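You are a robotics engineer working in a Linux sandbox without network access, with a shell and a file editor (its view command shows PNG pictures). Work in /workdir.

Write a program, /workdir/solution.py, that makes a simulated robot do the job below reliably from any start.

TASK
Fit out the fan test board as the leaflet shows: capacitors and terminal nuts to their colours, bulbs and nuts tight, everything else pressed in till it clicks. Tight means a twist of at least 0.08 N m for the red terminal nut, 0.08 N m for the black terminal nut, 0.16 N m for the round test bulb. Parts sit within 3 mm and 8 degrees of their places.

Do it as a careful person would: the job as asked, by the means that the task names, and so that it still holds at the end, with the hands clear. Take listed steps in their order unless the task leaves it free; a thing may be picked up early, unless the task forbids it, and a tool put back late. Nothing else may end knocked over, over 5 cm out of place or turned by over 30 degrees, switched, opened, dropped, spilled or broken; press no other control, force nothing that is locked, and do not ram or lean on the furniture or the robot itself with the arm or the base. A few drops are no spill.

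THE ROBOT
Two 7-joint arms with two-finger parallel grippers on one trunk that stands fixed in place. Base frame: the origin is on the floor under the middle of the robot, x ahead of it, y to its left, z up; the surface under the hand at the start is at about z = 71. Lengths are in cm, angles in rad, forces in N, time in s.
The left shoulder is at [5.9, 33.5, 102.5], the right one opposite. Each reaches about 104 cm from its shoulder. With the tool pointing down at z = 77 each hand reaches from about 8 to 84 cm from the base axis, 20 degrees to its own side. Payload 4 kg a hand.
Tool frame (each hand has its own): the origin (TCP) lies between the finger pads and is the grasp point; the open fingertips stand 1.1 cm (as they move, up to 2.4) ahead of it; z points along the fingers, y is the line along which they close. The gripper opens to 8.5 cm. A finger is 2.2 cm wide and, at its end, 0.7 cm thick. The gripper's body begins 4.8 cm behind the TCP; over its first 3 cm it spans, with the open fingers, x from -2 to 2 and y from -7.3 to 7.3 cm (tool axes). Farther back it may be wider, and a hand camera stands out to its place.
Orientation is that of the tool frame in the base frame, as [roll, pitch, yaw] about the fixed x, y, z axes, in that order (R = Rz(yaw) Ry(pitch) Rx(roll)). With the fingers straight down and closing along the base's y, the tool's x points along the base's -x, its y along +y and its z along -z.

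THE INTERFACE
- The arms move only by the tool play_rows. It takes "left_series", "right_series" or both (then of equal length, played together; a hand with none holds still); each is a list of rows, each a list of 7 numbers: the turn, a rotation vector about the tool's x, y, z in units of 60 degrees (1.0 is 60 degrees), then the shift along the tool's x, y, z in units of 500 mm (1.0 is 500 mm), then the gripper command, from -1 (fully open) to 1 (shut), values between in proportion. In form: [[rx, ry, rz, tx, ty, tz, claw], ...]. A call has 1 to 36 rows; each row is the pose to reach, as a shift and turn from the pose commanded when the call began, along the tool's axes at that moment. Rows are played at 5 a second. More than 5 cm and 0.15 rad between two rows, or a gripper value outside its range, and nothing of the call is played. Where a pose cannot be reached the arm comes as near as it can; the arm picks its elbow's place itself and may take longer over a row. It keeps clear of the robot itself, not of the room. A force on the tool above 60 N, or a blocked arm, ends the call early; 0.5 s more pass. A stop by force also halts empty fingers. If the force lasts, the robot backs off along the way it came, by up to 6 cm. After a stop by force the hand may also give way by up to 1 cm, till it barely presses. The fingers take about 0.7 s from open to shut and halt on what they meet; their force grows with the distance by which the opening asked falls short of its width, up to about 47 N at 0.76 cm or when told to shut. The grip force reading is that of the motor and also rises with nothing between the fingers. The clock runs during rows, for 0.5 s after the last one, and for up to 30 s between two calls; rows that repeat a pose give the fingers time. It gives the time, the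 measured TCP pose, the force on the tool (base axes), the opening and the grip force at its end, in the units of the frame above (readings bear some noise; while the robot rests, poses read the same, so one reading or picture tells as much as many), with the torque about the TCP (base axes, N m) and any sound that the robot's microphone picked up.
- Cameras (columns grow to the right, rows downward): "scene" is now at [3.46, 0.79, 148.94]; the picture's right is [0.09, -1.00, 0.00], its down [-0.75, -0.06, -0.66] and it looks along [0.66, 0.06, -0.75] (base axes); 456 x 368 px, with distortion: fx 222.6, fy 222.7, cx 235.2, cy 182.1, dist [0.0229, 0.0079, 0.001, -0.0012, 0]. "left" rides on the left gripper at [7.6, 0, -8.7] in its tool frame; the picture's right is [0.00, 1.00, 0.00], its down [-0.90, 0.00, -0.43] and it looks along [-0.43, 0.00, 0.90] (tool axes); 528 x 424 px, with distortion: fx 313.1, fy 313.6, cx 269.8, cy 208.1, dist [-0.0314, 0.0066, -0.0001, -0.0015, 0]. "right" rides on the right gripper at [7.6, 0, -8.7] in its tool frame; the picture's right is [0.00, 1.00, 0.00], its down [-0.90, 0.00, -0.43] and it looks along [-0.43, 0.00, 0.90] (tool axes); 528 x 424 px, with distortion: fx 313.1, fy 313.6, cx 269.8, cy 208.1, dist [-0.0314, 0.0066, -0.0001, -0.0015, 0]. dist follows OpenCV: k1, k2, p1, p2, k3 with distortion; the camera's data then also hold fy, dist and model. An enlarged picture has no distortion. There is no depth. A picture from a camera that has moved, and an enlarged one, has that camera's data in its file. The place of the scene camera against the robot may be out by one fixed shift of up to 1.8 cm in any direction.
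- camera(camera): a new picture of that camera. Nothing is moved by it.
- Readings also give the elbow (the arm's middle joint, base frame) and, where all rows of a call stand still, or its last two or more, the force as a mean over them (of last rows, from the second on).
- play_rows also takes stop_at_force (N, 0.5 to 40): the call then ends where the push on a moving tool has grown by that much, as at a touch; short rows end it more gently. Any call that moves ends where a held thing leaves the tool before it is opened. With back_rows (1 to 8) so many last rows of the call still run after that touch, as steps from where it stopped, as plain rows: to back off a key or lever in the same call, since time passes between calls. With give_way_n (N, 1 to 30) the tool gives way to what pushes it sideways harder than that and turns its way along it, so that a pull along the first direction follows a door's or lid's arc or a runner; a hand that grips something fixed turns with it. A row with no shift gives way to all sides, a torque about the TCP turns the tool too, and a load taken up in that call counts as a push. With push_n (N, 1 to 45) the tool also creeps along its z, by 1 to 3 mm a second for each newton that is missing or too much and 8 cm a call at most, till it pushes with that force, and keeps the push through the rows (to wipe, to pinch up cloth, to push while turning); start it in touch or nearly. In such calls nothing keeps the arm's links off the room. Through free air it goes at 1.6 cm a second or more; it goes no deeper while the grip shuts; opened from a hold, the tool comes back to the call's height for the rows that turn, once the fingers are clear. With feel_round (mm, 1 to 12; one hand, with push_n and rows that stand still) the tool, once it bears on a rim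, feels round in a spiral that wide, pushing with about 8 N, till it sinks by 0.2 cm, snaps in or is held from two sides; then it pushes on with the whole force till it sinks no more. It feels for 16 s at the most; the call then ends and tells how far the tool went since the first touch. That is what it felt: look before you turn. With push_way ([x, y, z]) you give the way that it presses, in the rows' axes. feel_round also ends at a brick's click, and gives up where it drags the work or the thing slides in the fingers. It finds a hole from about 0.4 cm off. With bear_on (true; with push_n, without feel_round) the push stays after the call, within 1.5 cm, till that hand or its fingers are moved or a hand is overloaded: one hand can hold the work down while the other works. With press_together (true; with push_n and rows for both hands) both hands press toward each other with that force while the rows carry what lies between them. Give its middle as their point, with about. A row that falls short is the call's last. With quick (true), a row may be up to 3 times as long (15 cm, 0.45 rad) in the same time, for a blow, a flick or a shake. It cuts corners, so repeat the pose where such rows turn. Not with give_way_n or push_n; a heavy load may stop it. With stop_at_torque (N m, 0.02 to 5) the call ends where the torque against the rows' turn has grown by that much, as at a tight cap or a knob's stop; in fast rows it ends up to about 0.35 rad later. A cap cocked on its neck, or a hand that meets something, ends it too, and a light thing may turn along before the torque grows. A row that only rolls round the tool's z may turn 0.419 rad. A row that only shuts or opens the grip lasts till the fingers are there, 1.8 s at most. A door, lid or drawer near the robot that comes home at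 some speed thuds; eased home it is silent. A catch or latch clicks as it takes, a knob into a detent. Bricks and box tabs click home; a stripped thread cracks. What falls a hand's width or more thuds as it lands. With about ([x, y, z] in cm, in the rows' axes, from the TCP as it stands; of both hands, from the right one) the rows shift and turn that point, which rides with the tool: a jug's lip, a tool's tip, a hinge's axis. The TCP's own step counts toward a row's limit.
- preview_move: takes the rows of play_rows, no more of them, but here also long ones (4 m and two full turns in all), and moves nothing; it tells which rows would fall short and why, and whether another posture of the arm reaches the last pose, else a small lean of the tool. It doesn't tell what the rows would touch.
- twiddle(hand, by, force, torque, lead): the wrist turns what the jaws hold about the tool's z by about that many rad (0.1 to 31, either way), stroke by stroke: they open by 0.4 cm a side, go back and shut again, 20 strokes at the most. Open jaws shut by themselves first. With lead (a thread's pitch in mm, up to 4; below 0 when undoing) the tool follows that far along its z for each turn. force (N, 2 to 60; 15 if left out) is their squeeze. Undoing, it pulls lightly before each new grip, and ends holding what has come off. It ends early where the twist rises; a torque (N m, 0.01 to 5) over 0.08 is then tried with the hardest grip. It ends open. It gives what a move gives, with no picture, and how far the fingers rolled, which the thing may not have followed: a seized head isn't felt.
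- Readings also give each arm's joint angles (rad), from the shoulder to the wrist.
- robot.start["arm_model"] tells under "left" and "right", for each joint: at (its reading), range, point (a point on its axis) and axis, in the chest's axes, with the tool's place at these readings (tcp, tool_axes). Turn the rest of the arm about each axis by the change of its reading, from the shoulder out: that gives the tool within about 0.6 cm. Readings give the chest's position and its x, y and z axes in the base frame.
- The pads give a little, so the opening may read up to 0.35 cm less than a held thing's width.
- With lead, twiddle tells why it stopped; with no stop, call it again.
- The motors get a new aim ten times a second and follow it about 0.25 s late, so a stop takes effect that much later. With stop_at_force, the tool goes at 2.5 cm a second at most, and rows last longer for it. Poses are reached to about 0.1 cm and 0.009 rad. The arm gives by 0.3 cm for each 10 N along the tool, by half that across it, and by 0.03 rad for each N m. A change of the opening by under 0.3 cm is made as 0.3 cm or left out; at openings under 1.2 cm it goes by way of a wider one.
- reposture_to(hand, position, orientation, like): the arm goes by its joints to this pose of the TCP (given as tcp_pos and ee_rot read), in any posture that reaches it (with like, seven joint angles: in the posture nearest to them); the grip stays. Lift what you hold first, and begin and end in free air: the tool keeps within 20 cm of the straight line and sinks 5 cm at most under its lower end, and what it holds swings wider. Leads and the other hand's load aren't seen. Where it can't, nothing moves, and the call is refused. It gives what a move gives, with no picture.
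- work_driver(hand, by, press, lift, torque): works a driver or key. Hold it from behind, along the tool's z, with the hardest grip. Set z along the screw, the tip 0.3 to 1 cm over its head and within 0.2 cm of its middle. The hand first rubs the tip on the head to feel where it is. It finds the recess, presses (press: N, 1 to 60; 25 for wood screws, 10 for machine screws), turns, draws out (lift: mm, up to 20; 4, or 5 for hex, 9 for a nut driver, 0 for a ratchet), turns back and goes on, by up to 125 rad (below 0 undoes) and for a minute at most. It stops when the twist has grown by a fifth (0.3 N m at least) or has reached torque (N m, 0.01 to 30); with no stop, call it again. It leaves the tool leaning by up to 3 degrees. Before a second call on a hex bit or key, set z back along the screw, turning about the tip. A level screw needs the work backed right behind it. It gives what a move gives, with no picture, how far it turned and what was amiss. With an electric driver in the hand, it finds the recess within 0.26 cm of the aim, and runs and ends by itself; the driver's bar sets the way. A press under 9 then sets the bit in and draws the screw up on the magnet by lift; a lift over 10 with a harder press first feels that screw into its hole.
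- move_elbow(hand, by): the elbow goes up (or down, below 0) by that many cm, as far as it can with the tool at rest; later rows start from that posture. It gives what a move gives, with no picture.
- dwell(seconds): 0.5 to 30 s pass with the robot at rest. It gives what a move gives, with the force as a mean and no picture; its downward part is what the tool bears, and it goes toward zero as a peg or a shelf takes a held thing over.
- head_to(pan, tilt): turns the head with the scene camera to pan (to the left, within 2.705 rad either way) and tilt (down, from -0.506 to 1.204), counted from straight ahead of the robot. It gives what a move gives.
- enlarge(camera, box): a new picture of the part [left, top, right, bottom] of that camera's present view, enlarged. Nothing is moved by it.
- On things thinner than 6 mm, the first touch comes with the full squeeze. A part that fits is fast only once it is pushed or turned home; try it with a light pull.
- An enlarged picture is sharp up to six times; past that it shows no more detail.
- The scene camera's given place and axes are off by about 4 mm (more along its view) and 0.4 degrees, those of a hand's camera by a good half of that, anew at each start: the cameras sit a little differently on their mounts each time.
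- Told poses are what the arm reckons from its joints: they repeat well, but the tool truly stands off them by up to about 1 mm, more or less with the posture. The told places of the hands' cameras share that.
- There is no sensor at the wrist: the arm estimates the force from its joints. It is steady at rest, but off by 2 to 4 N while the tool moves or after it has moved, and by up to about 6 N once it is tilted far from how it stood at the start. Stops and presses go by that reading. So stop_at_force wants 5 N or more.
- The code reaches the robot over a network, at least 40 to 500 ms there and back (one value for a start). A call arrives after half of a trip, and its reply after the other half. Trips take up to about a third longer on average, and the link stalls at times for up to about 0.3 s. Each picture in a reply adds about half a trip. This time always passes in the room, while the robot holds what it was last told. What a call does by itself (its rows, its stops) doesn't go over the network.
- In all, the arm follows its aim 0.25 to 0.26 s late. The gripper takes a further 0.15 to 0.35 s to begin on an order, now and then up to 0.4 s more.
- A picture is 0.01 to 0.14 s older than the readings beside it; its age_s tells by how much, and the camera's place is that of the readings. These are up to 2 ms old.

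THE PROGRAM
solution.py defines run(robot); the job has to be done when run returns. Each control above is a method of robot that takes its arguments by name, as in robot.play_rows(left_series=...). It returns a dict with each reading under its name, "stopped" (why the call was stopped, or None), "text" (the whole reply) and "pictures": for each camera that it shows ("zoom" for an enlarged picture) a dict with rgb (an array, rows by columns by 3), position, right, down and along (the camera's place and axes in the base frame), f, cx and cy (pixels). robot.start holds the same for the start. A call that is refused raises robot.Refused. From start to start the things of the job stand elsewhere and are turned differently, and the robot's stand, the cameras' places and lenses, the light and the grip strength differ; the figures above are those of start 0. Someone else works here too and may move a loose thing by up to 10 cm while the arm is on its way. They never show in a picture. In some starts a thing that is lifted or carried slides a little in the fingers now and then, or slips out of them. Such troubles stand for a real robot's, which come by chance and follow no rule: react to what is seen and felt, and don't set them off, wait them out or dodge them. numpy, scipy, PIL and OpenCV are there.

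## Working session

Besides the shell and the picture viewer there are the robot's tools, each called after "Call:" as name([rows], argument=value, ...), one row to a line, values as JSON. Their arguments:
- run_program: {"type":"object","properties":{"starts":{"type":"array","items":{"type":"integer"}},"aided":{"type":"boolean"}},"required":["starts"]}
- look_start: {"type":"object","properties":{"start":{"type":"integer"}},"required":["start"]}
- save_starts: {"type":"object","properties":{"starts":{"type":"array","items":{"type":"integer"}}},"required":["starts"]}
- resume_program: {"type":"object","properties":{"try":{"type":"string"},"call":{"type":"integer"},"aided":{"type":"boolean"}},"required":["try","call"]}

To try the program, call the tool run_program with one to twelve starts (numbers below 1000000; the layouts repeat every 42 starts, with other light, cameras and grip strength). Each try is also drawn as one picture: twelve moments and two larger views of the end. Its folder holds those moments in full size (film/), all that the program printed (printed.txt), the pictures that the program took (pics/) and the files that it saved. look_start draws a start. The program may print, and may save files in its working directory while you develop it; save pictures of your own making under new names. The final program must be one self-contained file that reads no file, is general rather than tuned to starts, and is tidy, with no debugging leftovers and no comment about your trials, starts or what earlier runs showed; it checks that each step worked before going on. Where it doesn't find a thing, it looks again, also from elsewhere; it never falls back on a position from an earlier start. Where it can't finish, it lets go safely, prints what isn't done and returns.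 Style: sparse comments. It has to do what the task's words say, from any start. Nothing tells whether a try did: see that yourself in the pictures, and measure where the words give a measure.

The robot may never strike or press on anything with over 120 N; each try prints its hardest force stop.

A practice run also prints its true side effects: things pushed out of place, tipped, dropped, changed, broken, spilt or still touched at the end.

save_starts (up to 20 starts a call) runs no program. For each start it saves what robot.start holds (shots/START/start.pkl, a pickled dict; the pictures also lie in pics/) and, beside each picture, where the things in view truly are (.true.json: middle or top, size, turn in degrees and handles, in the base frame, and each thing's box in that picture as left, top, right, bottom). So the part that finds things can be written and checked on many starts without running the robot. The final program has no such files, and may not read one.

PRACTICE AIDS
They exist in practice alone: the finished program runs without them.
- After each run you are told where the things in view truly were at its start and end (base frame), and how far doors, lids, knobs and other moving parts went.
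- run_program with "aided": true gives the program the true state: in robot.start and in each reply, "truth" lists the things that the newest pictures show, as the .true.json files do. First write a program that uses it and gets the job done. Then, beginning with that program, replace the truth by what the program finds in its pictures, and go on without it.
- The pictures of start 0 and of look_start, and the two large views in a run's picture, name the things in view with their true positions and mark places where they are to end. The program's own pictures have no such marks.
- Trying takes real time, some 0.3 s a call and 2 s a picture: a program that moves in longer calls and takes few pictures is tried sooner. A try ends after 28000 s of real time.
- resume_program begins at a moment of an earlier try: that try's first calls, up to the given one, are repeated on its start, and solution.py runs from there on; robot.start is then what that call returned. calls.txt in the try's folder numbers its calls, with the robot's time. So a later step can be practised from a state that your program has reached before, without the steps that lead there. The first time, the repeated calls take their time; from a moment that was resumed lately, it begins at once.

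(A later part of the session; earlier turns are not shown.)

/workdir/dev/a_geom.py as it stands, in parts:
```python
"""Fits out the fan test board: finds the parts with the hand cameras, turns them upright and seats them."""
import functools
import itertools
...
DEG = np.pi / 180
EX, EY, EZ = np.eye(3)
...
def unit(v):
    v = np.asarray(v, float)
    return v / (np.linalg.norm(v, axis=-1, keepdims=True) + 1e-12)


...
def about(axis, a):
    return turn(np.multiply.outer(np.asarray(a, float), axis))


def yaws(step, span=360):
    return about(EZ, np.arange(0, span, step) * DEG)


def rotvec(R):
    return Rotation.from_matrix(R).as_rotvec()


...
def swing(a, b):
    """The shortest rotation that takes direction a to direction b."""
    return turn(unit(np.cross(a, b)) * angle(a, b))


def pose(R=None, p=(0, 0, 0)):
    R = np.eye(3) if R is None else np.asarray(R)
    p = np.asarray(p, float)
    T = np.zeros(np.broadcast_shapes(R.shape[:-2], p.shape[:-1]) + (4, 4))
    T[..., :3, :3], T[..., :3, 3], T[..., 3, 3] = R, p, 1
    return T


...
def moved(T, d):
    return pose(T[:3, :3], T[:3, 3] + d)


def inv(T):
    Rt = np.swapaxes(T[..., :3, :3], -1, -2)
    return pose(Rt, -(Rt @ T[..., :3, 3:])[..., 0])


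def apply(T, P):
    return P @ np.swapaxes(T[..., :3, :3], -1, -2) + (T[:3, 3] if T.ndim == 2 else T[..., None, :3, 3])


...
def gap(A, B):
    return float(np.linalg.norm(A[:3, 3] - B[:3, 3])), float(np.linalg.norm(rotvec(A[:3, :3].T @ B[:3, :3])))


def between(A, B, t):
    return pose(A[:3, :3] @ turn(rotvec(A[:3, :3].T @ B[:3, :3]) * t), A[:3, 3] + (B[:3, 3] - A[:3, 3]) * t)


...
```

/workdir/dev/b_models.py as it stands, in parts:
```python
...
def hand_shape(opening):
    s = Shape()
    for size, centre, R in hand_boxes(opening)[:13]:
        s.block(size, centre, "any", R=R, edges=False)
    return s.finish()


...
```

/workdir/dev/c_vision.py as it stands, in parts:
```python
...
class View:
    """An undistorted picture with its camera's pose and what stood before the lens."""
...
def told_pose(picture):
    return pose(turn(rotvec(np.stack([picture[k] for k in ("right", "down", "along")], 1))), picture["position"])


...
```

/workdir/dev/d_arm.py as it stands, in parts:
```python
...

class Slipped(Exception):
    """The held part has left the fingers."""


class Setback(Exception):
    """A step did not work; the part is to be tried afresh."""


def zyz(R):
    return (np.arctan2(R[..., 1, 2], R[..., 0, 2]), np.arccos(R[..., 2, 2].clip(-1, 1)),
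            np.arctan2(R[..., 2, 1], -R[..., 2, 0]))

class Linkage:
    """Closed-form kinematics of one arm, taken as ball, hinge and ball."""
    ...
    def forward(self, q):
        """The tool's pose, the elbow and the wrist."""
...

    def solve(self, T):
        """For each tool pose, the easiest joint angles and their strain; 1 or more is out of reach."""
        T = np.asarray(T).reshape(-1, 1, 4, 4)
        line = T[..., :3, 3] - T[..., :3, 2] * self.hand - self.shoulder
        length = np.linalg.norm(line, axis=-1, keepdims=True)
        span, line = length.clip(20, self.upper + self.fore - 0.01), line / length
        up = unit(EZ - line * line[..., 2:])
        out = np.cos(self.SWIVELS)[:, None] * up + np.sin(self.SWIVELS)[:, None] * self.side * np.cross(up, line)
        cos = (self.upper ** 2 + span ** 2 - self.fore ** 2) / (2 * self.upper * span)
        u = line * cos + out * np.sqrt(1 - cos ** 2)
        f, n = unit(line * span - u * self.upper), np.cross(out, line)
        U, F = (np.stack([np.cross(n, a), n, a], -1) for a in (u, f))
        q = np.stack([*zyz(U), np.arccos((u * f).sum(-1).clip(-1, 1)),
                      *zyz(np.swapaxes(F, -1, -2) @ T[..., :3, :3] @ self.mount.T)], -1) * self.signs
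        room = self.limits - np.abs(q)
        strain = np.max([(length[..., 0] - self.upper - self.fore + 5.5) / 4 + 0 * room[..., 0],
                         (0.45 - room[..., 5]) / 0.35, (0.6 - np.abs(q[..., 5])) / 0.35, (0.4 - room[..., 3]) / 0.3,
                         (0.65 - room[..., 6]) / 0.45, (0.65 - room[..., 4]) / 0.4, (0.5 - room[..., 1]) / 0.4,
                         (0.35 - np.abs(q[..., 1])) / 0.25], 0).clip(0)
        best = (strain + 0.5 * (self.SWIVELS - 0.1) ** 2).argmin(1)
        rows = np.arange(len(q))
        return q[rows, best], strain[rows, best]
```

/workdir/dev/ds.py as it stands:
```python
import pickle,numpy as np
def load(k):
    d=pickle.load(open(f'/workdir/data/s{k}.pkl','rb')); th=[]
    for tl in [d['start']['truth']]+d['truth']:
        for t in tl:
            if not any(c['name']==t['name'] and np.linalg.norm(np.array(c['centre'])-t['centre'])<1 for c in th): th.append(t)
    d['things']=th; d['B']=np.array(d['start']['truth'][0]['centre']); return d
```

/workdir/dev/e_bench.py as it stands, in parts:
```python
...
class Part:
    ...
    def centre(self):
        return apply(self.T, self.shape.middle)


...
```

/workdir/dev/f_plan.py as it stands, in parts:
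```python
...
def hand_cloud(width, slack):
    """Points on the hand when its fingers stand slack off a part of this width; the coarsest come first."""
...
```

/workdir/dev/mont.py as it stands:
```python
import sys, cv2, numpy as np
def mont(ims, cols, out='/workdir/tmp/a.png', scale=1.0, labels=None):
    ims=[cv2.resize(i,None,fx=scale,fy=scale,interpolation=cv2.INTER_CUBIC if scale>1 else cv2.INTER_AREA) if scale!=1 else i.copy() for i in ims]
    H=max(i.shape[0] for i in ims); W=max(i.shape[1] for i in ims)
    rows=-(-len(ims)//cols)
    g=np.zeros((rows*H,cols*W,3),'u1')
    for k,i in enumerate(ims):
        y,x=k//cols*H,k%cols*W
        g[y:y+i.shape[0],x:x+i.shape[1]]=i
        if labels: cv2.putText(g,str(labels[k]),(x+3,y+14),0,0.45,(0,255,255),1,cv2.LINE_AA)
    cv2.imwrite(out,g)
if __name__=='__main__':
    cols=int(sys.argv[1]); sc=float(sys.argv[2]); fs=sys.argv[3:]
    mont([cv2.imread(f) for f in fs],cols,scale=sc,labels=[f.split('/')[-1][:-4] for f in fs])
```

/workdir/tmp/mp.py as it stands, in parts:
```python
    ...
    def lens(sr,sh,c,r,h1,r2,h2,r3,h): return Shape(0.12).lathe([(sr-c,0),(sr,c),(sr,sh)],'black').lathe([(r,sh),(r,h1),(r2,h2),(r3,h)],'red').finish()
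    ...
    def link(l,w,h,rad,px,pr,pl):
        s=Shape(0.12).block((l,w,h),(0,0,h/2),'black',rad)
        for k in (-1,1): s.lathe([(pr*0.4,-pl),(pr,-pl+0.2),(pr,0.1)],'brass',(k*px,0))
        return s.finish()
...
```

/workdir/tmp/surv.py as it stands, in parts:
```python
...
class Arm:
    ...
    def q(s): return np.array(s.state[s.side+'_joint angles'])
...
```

```bash
cd /workdir && python3 - <<'E'
s=open('dev/d_arm.py').read()
s=s.replace('''class Slipped(Exception):
    """The held part has left the fingers."""


class Setback(Exception):
    """A step did not work; the part is to be tried afresh."""
''','''class Setback(Exception):
    """A step did not work; the part is to be tried afresh."""


class Slipped(Setback):
    """The held part has left the fingers."""
''')
s+='''

FINGERS_DOWN = np.diag([1.0, -1, -1])
ROW_SHIFT, ROW_TURN = 4.0, 0.13


def line_to(start, goal, step=ROW_SHIFT):
    length, turned = gap(start, goal)
    n = int(max(length / step, turned / ROW_TURN)) + 1
    return [between(start, goal, k / n) for k in range(1, n + 1)]


class Arm:
    """An arm with its gripper and its camera; part and grasp tell what it holds, and how."""

    def __init__(self, robot, side, readings):
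        self.robot, self.side, self.readings = robot, side, readings
        self.link = Linkage(robot.start["arm_model"][side], np.array(robot.start["chest position"]))
        self.lens = robot.start["pictures"][side]
        self.mount = inv(self.T) @ told_pose(self.lens)
        self.mount_error, self.balance = np.eye(4), np.ones(3)
        self.rest = pose(FINGERS_DOWN, (36, 48 * self.link.side, 102))
        self.opening, self.part, self.grasp, self.clicked = 8.5, None, None, False

    def reading(self, name):
        return np.array(self.readings[f"{self.side}_{name}"])

    @property
    def T(self):
        return pose(Rotation.from_euler("xyz", self.reading("ee_rot")).as_matrix(), self.reading("tcp_pos"))

    @property
    def width(self):
        return float(self.reading("gripper_width"))

    @property
    def load(self):
        """The pose of the held part."""
        return self.T @ inv(self.grasp.G)

    @property
    def blind(self):
        return hand_shape(round(self.width, 1)), self.T

    def call(self, control, **arguments):
        try:
            reply = getattr(self.robot, control)(**arguments)
        except self.robot.Refused as refusal:
            note('REFUSED', control, refusal)  #D
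            raise Setback(f"{control} was refused: {refusal}") from None
        self.readings.update(reply)
        called(self, control, arguments, reply)  #D
        self.clicked |= any(sound in str(reply.get("heard")) for sound in ("snap", "click"))
        if self.part and self.width < max(0.5, self.opening + 0.15):
            raise Slipped(f"the {self.part.kind.name} slipped out")
        return reply

    def play(self, poses, **options):
        """Takes the tool through the poses; gives why it did not get to the end, or None."""
        for k in range(0, len(poses), 36):
            steps = inv(self.T) @ np.array(poses[k:k + 36])
            rows = np.c_[rotvec(steps[:, :3, :3]) / (60 * DEG), steps[:, :3, 3] / 50,
                         np.full(len(steps), 1 - min(self.opening, 8.5) / 4.25)]
            reply = self.call("play_rows", **{self.side + "_series": rows.tolist()}, **options)
            if reply["stopped"] or any("out of reach" in key for key in reply):
                return reply["stopped"] or "out of reach"
        return None

    def move(self, goal, step=ROW_SHIFT, **options):
        return self.play(line_to(self.T, goal, step), **options)

    def creep(self, goal, step=0.5, force=8):
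        """Goes straight to the goal or till it touches something; gives how much of the way is left."""
        self.move(goal, step, stop_at_force=force)
        return gap(self.T, goal)[0]

    def grip(self, opening):
        self.opening = opening
        self.play([self.T])

    def push(self, force, poses, **options):
        """Goes through the poses while pressing straight down."""
        return self.play(poses, push_n=force, push_way=(-self.T[2, :3]).tolist(), **options)

    def ease(self):
        self.push(3, [self.T] * 7)

    def cloud(self):
        clouds = [hand_cloud(round(2 * w) / 2, 0.0) for w in (self.width, self.width if self.part else self.opening)]
        if self.part:
            clouds.append(apply(inv(self.grasp.G), self.part.shape.points))
        return np.float32(np.vstack(clouds))

    def path(self, goal, relief):
        """Poses along which the joints turn evenly, raised so as to pass over everything."""
        start, share = self.T, np.linspace(0, 1, 61)
        joints = self.reading("joint angles")
        swept = self.link.forward(joints + share[:, None] * (self.link.solve(goal)[0][0] - joints))[0]
        first, last = inv(swept[0]) @ start, inv(swept[-1]) @ goal
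        P = np.array([T @ between(first, last, t) for T, t in zip(swept, share)])
        run = np.cumsum([0] + [np.dot(gap(A, B), (1, 12)) for A, B in zip(P, P[1:])])
        least = P[:, 2, 3] + relief.lift(P, self.cloud())
        P[:, 2, 3] = np.maximum(P[:, 2, 3], ((least - 1e3 * (least < P[:, 2, 3] + 1e-3))
                                             - 0.7 * (np.abs(run - run[:, None]) - 1).clip(0)).max(1))
        rows = np.cumsum([0] + [max(np.divide(gap(A, B), (ROW_SHIFT, ROW_TURN))) + 1e-6 for A, B in zip(P, P[1:])])
        marks = np.interp(np.linspace(0, rows[-1], int(rows[-1]) + 2), rows, np.arange(len(P)) * (1 - 1e-9))
        poses = [between(P[int(m)], P[int(m) + 1], m % 1) for m in marks]
        if gap(start, P[0])[0] > 0.3:
            poses = line_to(start, P[0], 3) + poses
        return poses + line_to(P[-1], goal, 2)

    def travel(self, goal, relief):
        """Goes to the goal through free air; tells whether it got there."""
        for attempt in range(3):
            if attempt == 2 or not self.link.is_usual(self.reading("joint angles")):
                self.unwind(goal, relief)
            why = self.play(self.path(goal, relief))
            if why and why != "out of reach":
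                raise Setback(f"the {self.side} arm was stopped on its way: {why}")
            if np.all(np.less(gap(self.T, goal), (0.6, 0.04))):
                return True
        return False

    def unwind(self, goal, relief):
        """Changes, well above the bench, to the posture that suits the goal."""
        def aloft(T):
            return moved(T, EZ * relief.lift(T, self.cloud(), 9))

        self.move(aloft(self.T))
        goal = aloft(goal)
        with contextlib.suppress(self.robot.Refused):
            self.readings.update(self.robot.reposture_to(
                hand=self.side, position=goal[:3, 3].tolist(), like=self.link.solve(goal)[0][0].tolist(),
                orientation=Rotation.from_matrix(goal[:3, :3]).as_euler("xyz").tolist()))
        note('UNWIND', self.side, gap(self.T, goal), self.reading('joint angles'), self.link.solve(goal))  #D

    def park(self, relief):
        if gap(self.T, self.rest)[0] > 3:
            self.travel(self.rest, relief)

    def viewpoint(self, eye, target, relief, roll=0):
        """A tool pose with the camera at or near eye and the target well clear of the fingers in its picture."""
        eyes = eye + np.outer(np.arange(0, 25, 4), unit((self.link.shoulder - eye) * (1, 1, 0)))
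        R = np.array([swing(EZ, target - e) for e in eyes])[:, None] @ yaws(10) @ swing([0, -0.25, 1], EZ)
        tools = (pose(R, eyes[:, None]) @ inv(self.mount)).reshape(-1, 4, 4)
        strain, turned = self.link.solve(tools)[1], np.arccos((tools[:, :3, 0] @ about(EZ, roll * DEG)[:, 0]).clip(-1, 1))
        cost = 2 * strain + 10 * (strain > 0.85) + turned + 0.5 * np.repeat(np.arange(len(eyes)), 36)
        handy = np.argsort(cost)[:40]
        lift = relief.lift(tools[handy], self.cloud())
        k = (cost[handy] + 0.5 * lift).argmin()
        return moved(tools[handy[k]], EZ * lift[k])

    def view(self, centre=None, radius=0.0, blinds=()):
        """A picture from the hand: all of it, or an enlarged one of what lies within radius of centre."""
        if centre is None:
            picture = self.call("camera", camera=self.side)["pictures"][self.side]
        else:
            x, y, depth = apply(inv(self.T @ self.mount @ self.mount_error), centre)
            scale, size = self.lens["f"] / max(depth, 1), np.array(self.lens["rgb"].shape[1::-1])
            half = size * np.clip(radius * scale / size[1], 1 / 12, 1 / 2)
            middle = np.clip((x * scale + self.lens["cx"], y * scale + self.lens["cy"]), half, size - half)
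            box = [int(v) for v in (*(middle - half), *(middle + half))]
            picture = self.call("enlarge", camera=self.side, box=box)["pictures"]["zoom"]
        tool = told_pose(picture) @ inv(self.mount)
        self.readings[self.side + "_tcp_pos"] = tool[:3, 3]
        self.readings[self.side + "_ee_rot"] = Rotation.from_matrix(tool[:3, :3]).as_euler("xyz")
        return View(picture, told_pose(picture) @ self.mount_error, self.balance, [self.blind, *blinds])
'''
s=s.replace('''    def solve(self, T):''','''    def is_usual(self, q):
        """Whether the joints stand on the branch that solve gives."""
        return np.all(q[1::2] * self.signs[1::2] > 0) and np.all(np.abs(q[[0, 2]]) < 2.9)

    def solve(self, T):''')
open('dev/d_arm.py','w').write(s)
s=open('dev/a_geom.py').read()
s=s.replace('import functools','import contextlib\nimport functools')
open('dev/a_geom.py','w').write(s)
E
python3 - <<'E'
exec(open('/workdir/dev/lib.py').read())
D=load(0); L=Linkage(D['start']['arm_model']['left'],np.array(D['start']['chest position'])); print(L.signs,L.limits,L.upper,L.fore,L.hand)
for k in (0,7,10):
  D=load(k)
  for v in D['views']:
    L=Linkage(D['start']['arm_model'][v['side']],np.array(D['start']['chest position']))
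    print(v['side'][0],v['q'].round(2),L.solve(v['T'])[0][0].round(2),L.solve(v['T'])[1].round(2),np.round(gap(L.forward(v['q'])[0],v['T']),2))
E
```

```text
[-1.  1.  1.  1.  1.  1.  1.] [3.05 2.2  3.05 2.53 3.05 2.04 3.05] 42.079061301317076 31.446492650214584 30.950006462034864
r [-1.52  0.32 -1.42  2.08  0.1   0.72  1.51] [-1.59  0.46 -1.68  2.11  0.39  0.77  1.17] [0.] [1.58 0.  ]
r [-0.86  0.46 -0.71  1.63  0.01  1.09  0.24] [-0.37  0.37  0.    1.65 -0.33  1.14  0.55] [0.] [0.87 0.  ]
r [-0.75  0.5  -0.69  1.69  0.05  0.68  0.13] [-0.28  0.4  -0.    1.71 -0.47  0.74  0.56] [0.] [0.81 0.  ]
r [ 0.62  0.18  0.43  2.13  0.5   0.31 -1.53] [-0.69  0.37 -1.21  2.12  1.24  0.71 -2.21] [0.] [0.51 0.  ]
r [ 0.48  0.39  0.12  1.74  0.47  0.74 -0.72] [ 0.4   0.4  -0.    1.74  0.54  0.76 -0.78] [0.] [0.22 0.  ]
r [ 0.14  0.46 -0.02  1.42  0.06  1.27 -0.2 ] [ 0.16  0.46 -0.    1.42  0.06  1.27 -0.2 ] [0.] [0.13 0.  ]
r [ 0.61  0.26 -0.06  1.82  0.34  1.01 -0.85] [-0.09  0.41 -1.03  1.83  0.69  1.19 -1.2 ] [0.] [0.15 0.  ]
r [-0.23  0.41 -0.62  1.82 -0.1   0.6   1.  ] [-0.16  0.37 -0.52  1.84 -0.19  0.6   1.07] [0.] [0.75 0.  ]
r [ 1.02  0.61  0.35  1.3   0.11  1.12 -1.89] [ 0.82  0.6  -0.    1.29  0.34  1.15 -2.05] [0.] [0.48 0.  ]
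l [ 0.34  0.04 -0.21  2.15  0.53  0.76 -1.98] [-0.76  0.31 -1.59  2.16  0.87  1.02 -2.37] [0.15] [0.35 0.  ]
l [-0.76  0.42 -0.61  1.65 -0.07  1.08  0.27] [-0.34  0.35  0.    1.66 -0.33  1.12  0.52] [0.] [0.74 0.  ]
l [-0.08  0.52 -0.45  1.39  0.29  1.32 -0.44] [ 0.2   0.48 -0.    1.4   0.06  1.29 -0.25] [0.] [0.58 0.  ]
l [ 0.47  0.2  -0.08  2.1   0.84  0.61 -1.58] [-0.36  0.38 -1.17  2.1   1.16  0.94 -1.88] [0.] [0.14 0.  ]
l [ 0.43  0.31 -0.35  1.77  0.44  1.06 -0.97] [-0.    0.42 -0.98  1.78  0.68  1.2  -1.22] [0.] [0.41 0.  ]
l [-0.33  0.48 -0.85  1.81  0.17  0.58  0.72] [ 0.27  0.34  0.    1.83 -0.52  0.65  1.33] [0.03] [1.02 0.  ]
l [ 0.92  0.65  0.13  1.21  0.25  1.19 -2.  ] [ 0.85  0.65  0.    1.2   0.34  1.2  -2.06] [0.] [0.2 0. ]
r [-1.98  0.4  -1.53  2.12  0.09  0.78  1.68] [-2.03  0.46 -1.7   2.14  0.22  0.8   1.51] [0.04] [1.8 0. ]
r [-1.15  0.5  -0.78  1.61  0.04  1.18  0.46] [-0.64  0.38  0.    1.63 -0.31  1.22  0.79] [0.] [0.93 0.  ]
r [-1.06  0.51 -0.77  1.7   0.    0.76  0.39] [-0.54  0.39 -0.    1.72 -0.52  0.84  0.83] [0.] [0.98 0.  ]
r [-1.59  0.51 -1.28  2.12  0.15  0.36  1.12] [-1.28  0.26 -0.76  2.15 -0.73  0.47  1.95] [0.38] [1.53 0.  ]
r [ 0.13  0.24 -0.06  1.98  0.55  0.6  -0.63] [-0.64  0.4  -1.09  1.98  1.    0.86 -1.04] [0.] [0.22 0.  ]
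r [-0.23  0.35 -0.22  1.6   0.14  1.21 -0.06] [-0.42  0.37 -0.5   1.61  0.24  1.23 -0.16] [0.] [0.32 0.  ]
r [ 0.14  0.06 -0.37  2.08  0.36  0.91 -0.72] [-0.75  0.46 -1.68  2.09  0.8   1.23 -1.27] [0.] [0.54 0.  ]
r [-0.82  0.38 -1.    2.   -0.09  0.61  1.2 ] [-0.9   0.39 -1.14  2.02 -0.01  0.61  1.1 ] [0.] [1.18 0.  ]
r [ 0.83  0.41  0.15  1.61  0.26  1.03 -2.1 ] [ 0.73  0.41 -0.    1.6   0.33  1.04 -2.16] [0.] [0.27 0.  ]
l [ 0.62  0.06 -0.35  2.19  0.63  0.86 -2.1 ] [-0.33  0.32 -1.57  2.2   0.89  1.12 -2.44] [0.23] [0.49 0.  ]
l [-0.2   0.2  -0.1   1.89 -0.32  0.98  0.3 ] [-1.    0.36 -1.17  1.89  0.1   0.94 -0.14] [0.] [0.15 0.  ]
l [ 0.48  0.44  0.09  1.46  0.02  1.28 -0.44] [ 0.43  0.44  0.    1.46  0.05  1.28 -0.48] [0.] [0.16 0.  ]
l [ 1.11  0.18  0.36  2.14  0.72  0.61 -1.34] [-0.14  0.37 -1.21  2.13  1.13  1.   -1.74] [0.] [0.38 0.  ]
l [ 1.04  0.37  0.12  1.66  0.27  1.12 -1.05] [ 0.96  0.38  0.    1.66  0.32  1.13 -1.1 ] [0.] [0.22 0.  ]
l [ 0.27  0.36 -0.38  1.83 -0.08  0.51  0.69] [-0.23  0.59 -1.2   1.84  0.76  0.67 -0.05] [0.] [0.5 0. ]
l [ 1.19  0.85  0.52  0.87 -0.09  1.42 -2.11] [ 1.    0.82 -0.    0.85  0.3   1.44 -2.31] [0.] [0.67 0.  ]
r [-1.06  0.2  -0.8   2.12 -0.07  0.43  0.53] [-1.48  0.49 -1.54  2.14  0.81  0.61 -0.35] [0.03] [0.97 0.  ]
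r [-0.76  0.74 -0.59  1.11  0.09  1.34  0.32] [-0.48  0.67 -0.    1.13 -0.31  1.37  0.58] [0.] [0.72 0.  ]
r [-0.69  0.75 -0.58  1.2   0.09  0.93  0.25] [-0.4   0.68  0.    1.22 -0.42  0.98  0.57] [0.] [0.7 0. ]
r [-0.74  0.44 -0.59  1.93  0.1   0.19  0.22] [-1.14  0.76 -1.37  1.95  1.35  0.6  -0.86] [0.] [0.73 0.  ]
r [ 0.13  0.54  0.01  1.49  0.39  0.73 -0.4 ] [ 0.13  0.54 -0.    1.49  0.4   0.73 -0.41] [0.] [0.16 0.  ]
r [-0.1   0.7  -0.12  1.    0.14  1.45 -0.04] [-0.04  0.7  -0.    1.01  0.06  1.45  0.  ] [0.] [0.19 0.  ]
r [ 0.24  0.35 -0.11  1.69  0.31  0.96 -0.5 ] [-0.05  0.38 -0.5   1.7   0.49  1.02 -0.66] [0.] [0.25 0.  ]
r [-0.43  0.62 -0.68  1.52  0.01  0.79  1.14] [-0.02  0.52 -0.    1.54 -0.52  0.87  1.55] [0.] [0.83 0.  ]
r [ 0.73  0.69  0.35  1.14  0.03  1.15 -1.76] [ 0.56  0.68  0.    1.13  0.28  1.18 -1.92] [0.] [0.43 0.  ]
l [ 0.61  0.15  0.17  2.1   0.39  0.48 -0.76] [-0.53  0.36 -1.26  2.1   0.99  0.77 -1.34] [0.] [0.21 0.  ]
l [-0.22  0.54 -0.23  1.39 -0.18  1.11  0.13] [-0.08  0.52  0.    1.4  -0.31  1.13  0.23] [0.] [0.39 0.  ]
l [ 0.3   0.8  -0.07  0.81  0.1   1.56 -0.38] [ 0.33  0.8  -0.    0.81  0.06  1.56 -0.36] [0.] [0.25 0.  ]
l [ 0.64  0.41  0.13  1.78  0.57  0.58 -0.98] [ 0.54  0.41  0.    1.78  0.66  0.62 -1.05] [0.] [0.28 0.  ]
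l [ 0.85  0.6   0.22  1.28  0.16  1.2  -0.72] [ 0.73  0.6   0.    1.28  0.3   1.22 -0.83] [0.] [0.37 0.  ]
l [ 0.19  0.65 -0.38  1.36 -0.02  0.74  0.8 ] [ 0.41  0.61 -0.    1.37 -0.37  0.77  1.04] [0.] [0.51 0.  ]
l [ 0.98  0.88  0.41  0.82 -0.01  1.24 -1.32] [ 0.84  0.88 -0.    0.8   0.34  1.26 -1.48] [0.] [0.54 0.  ]
```

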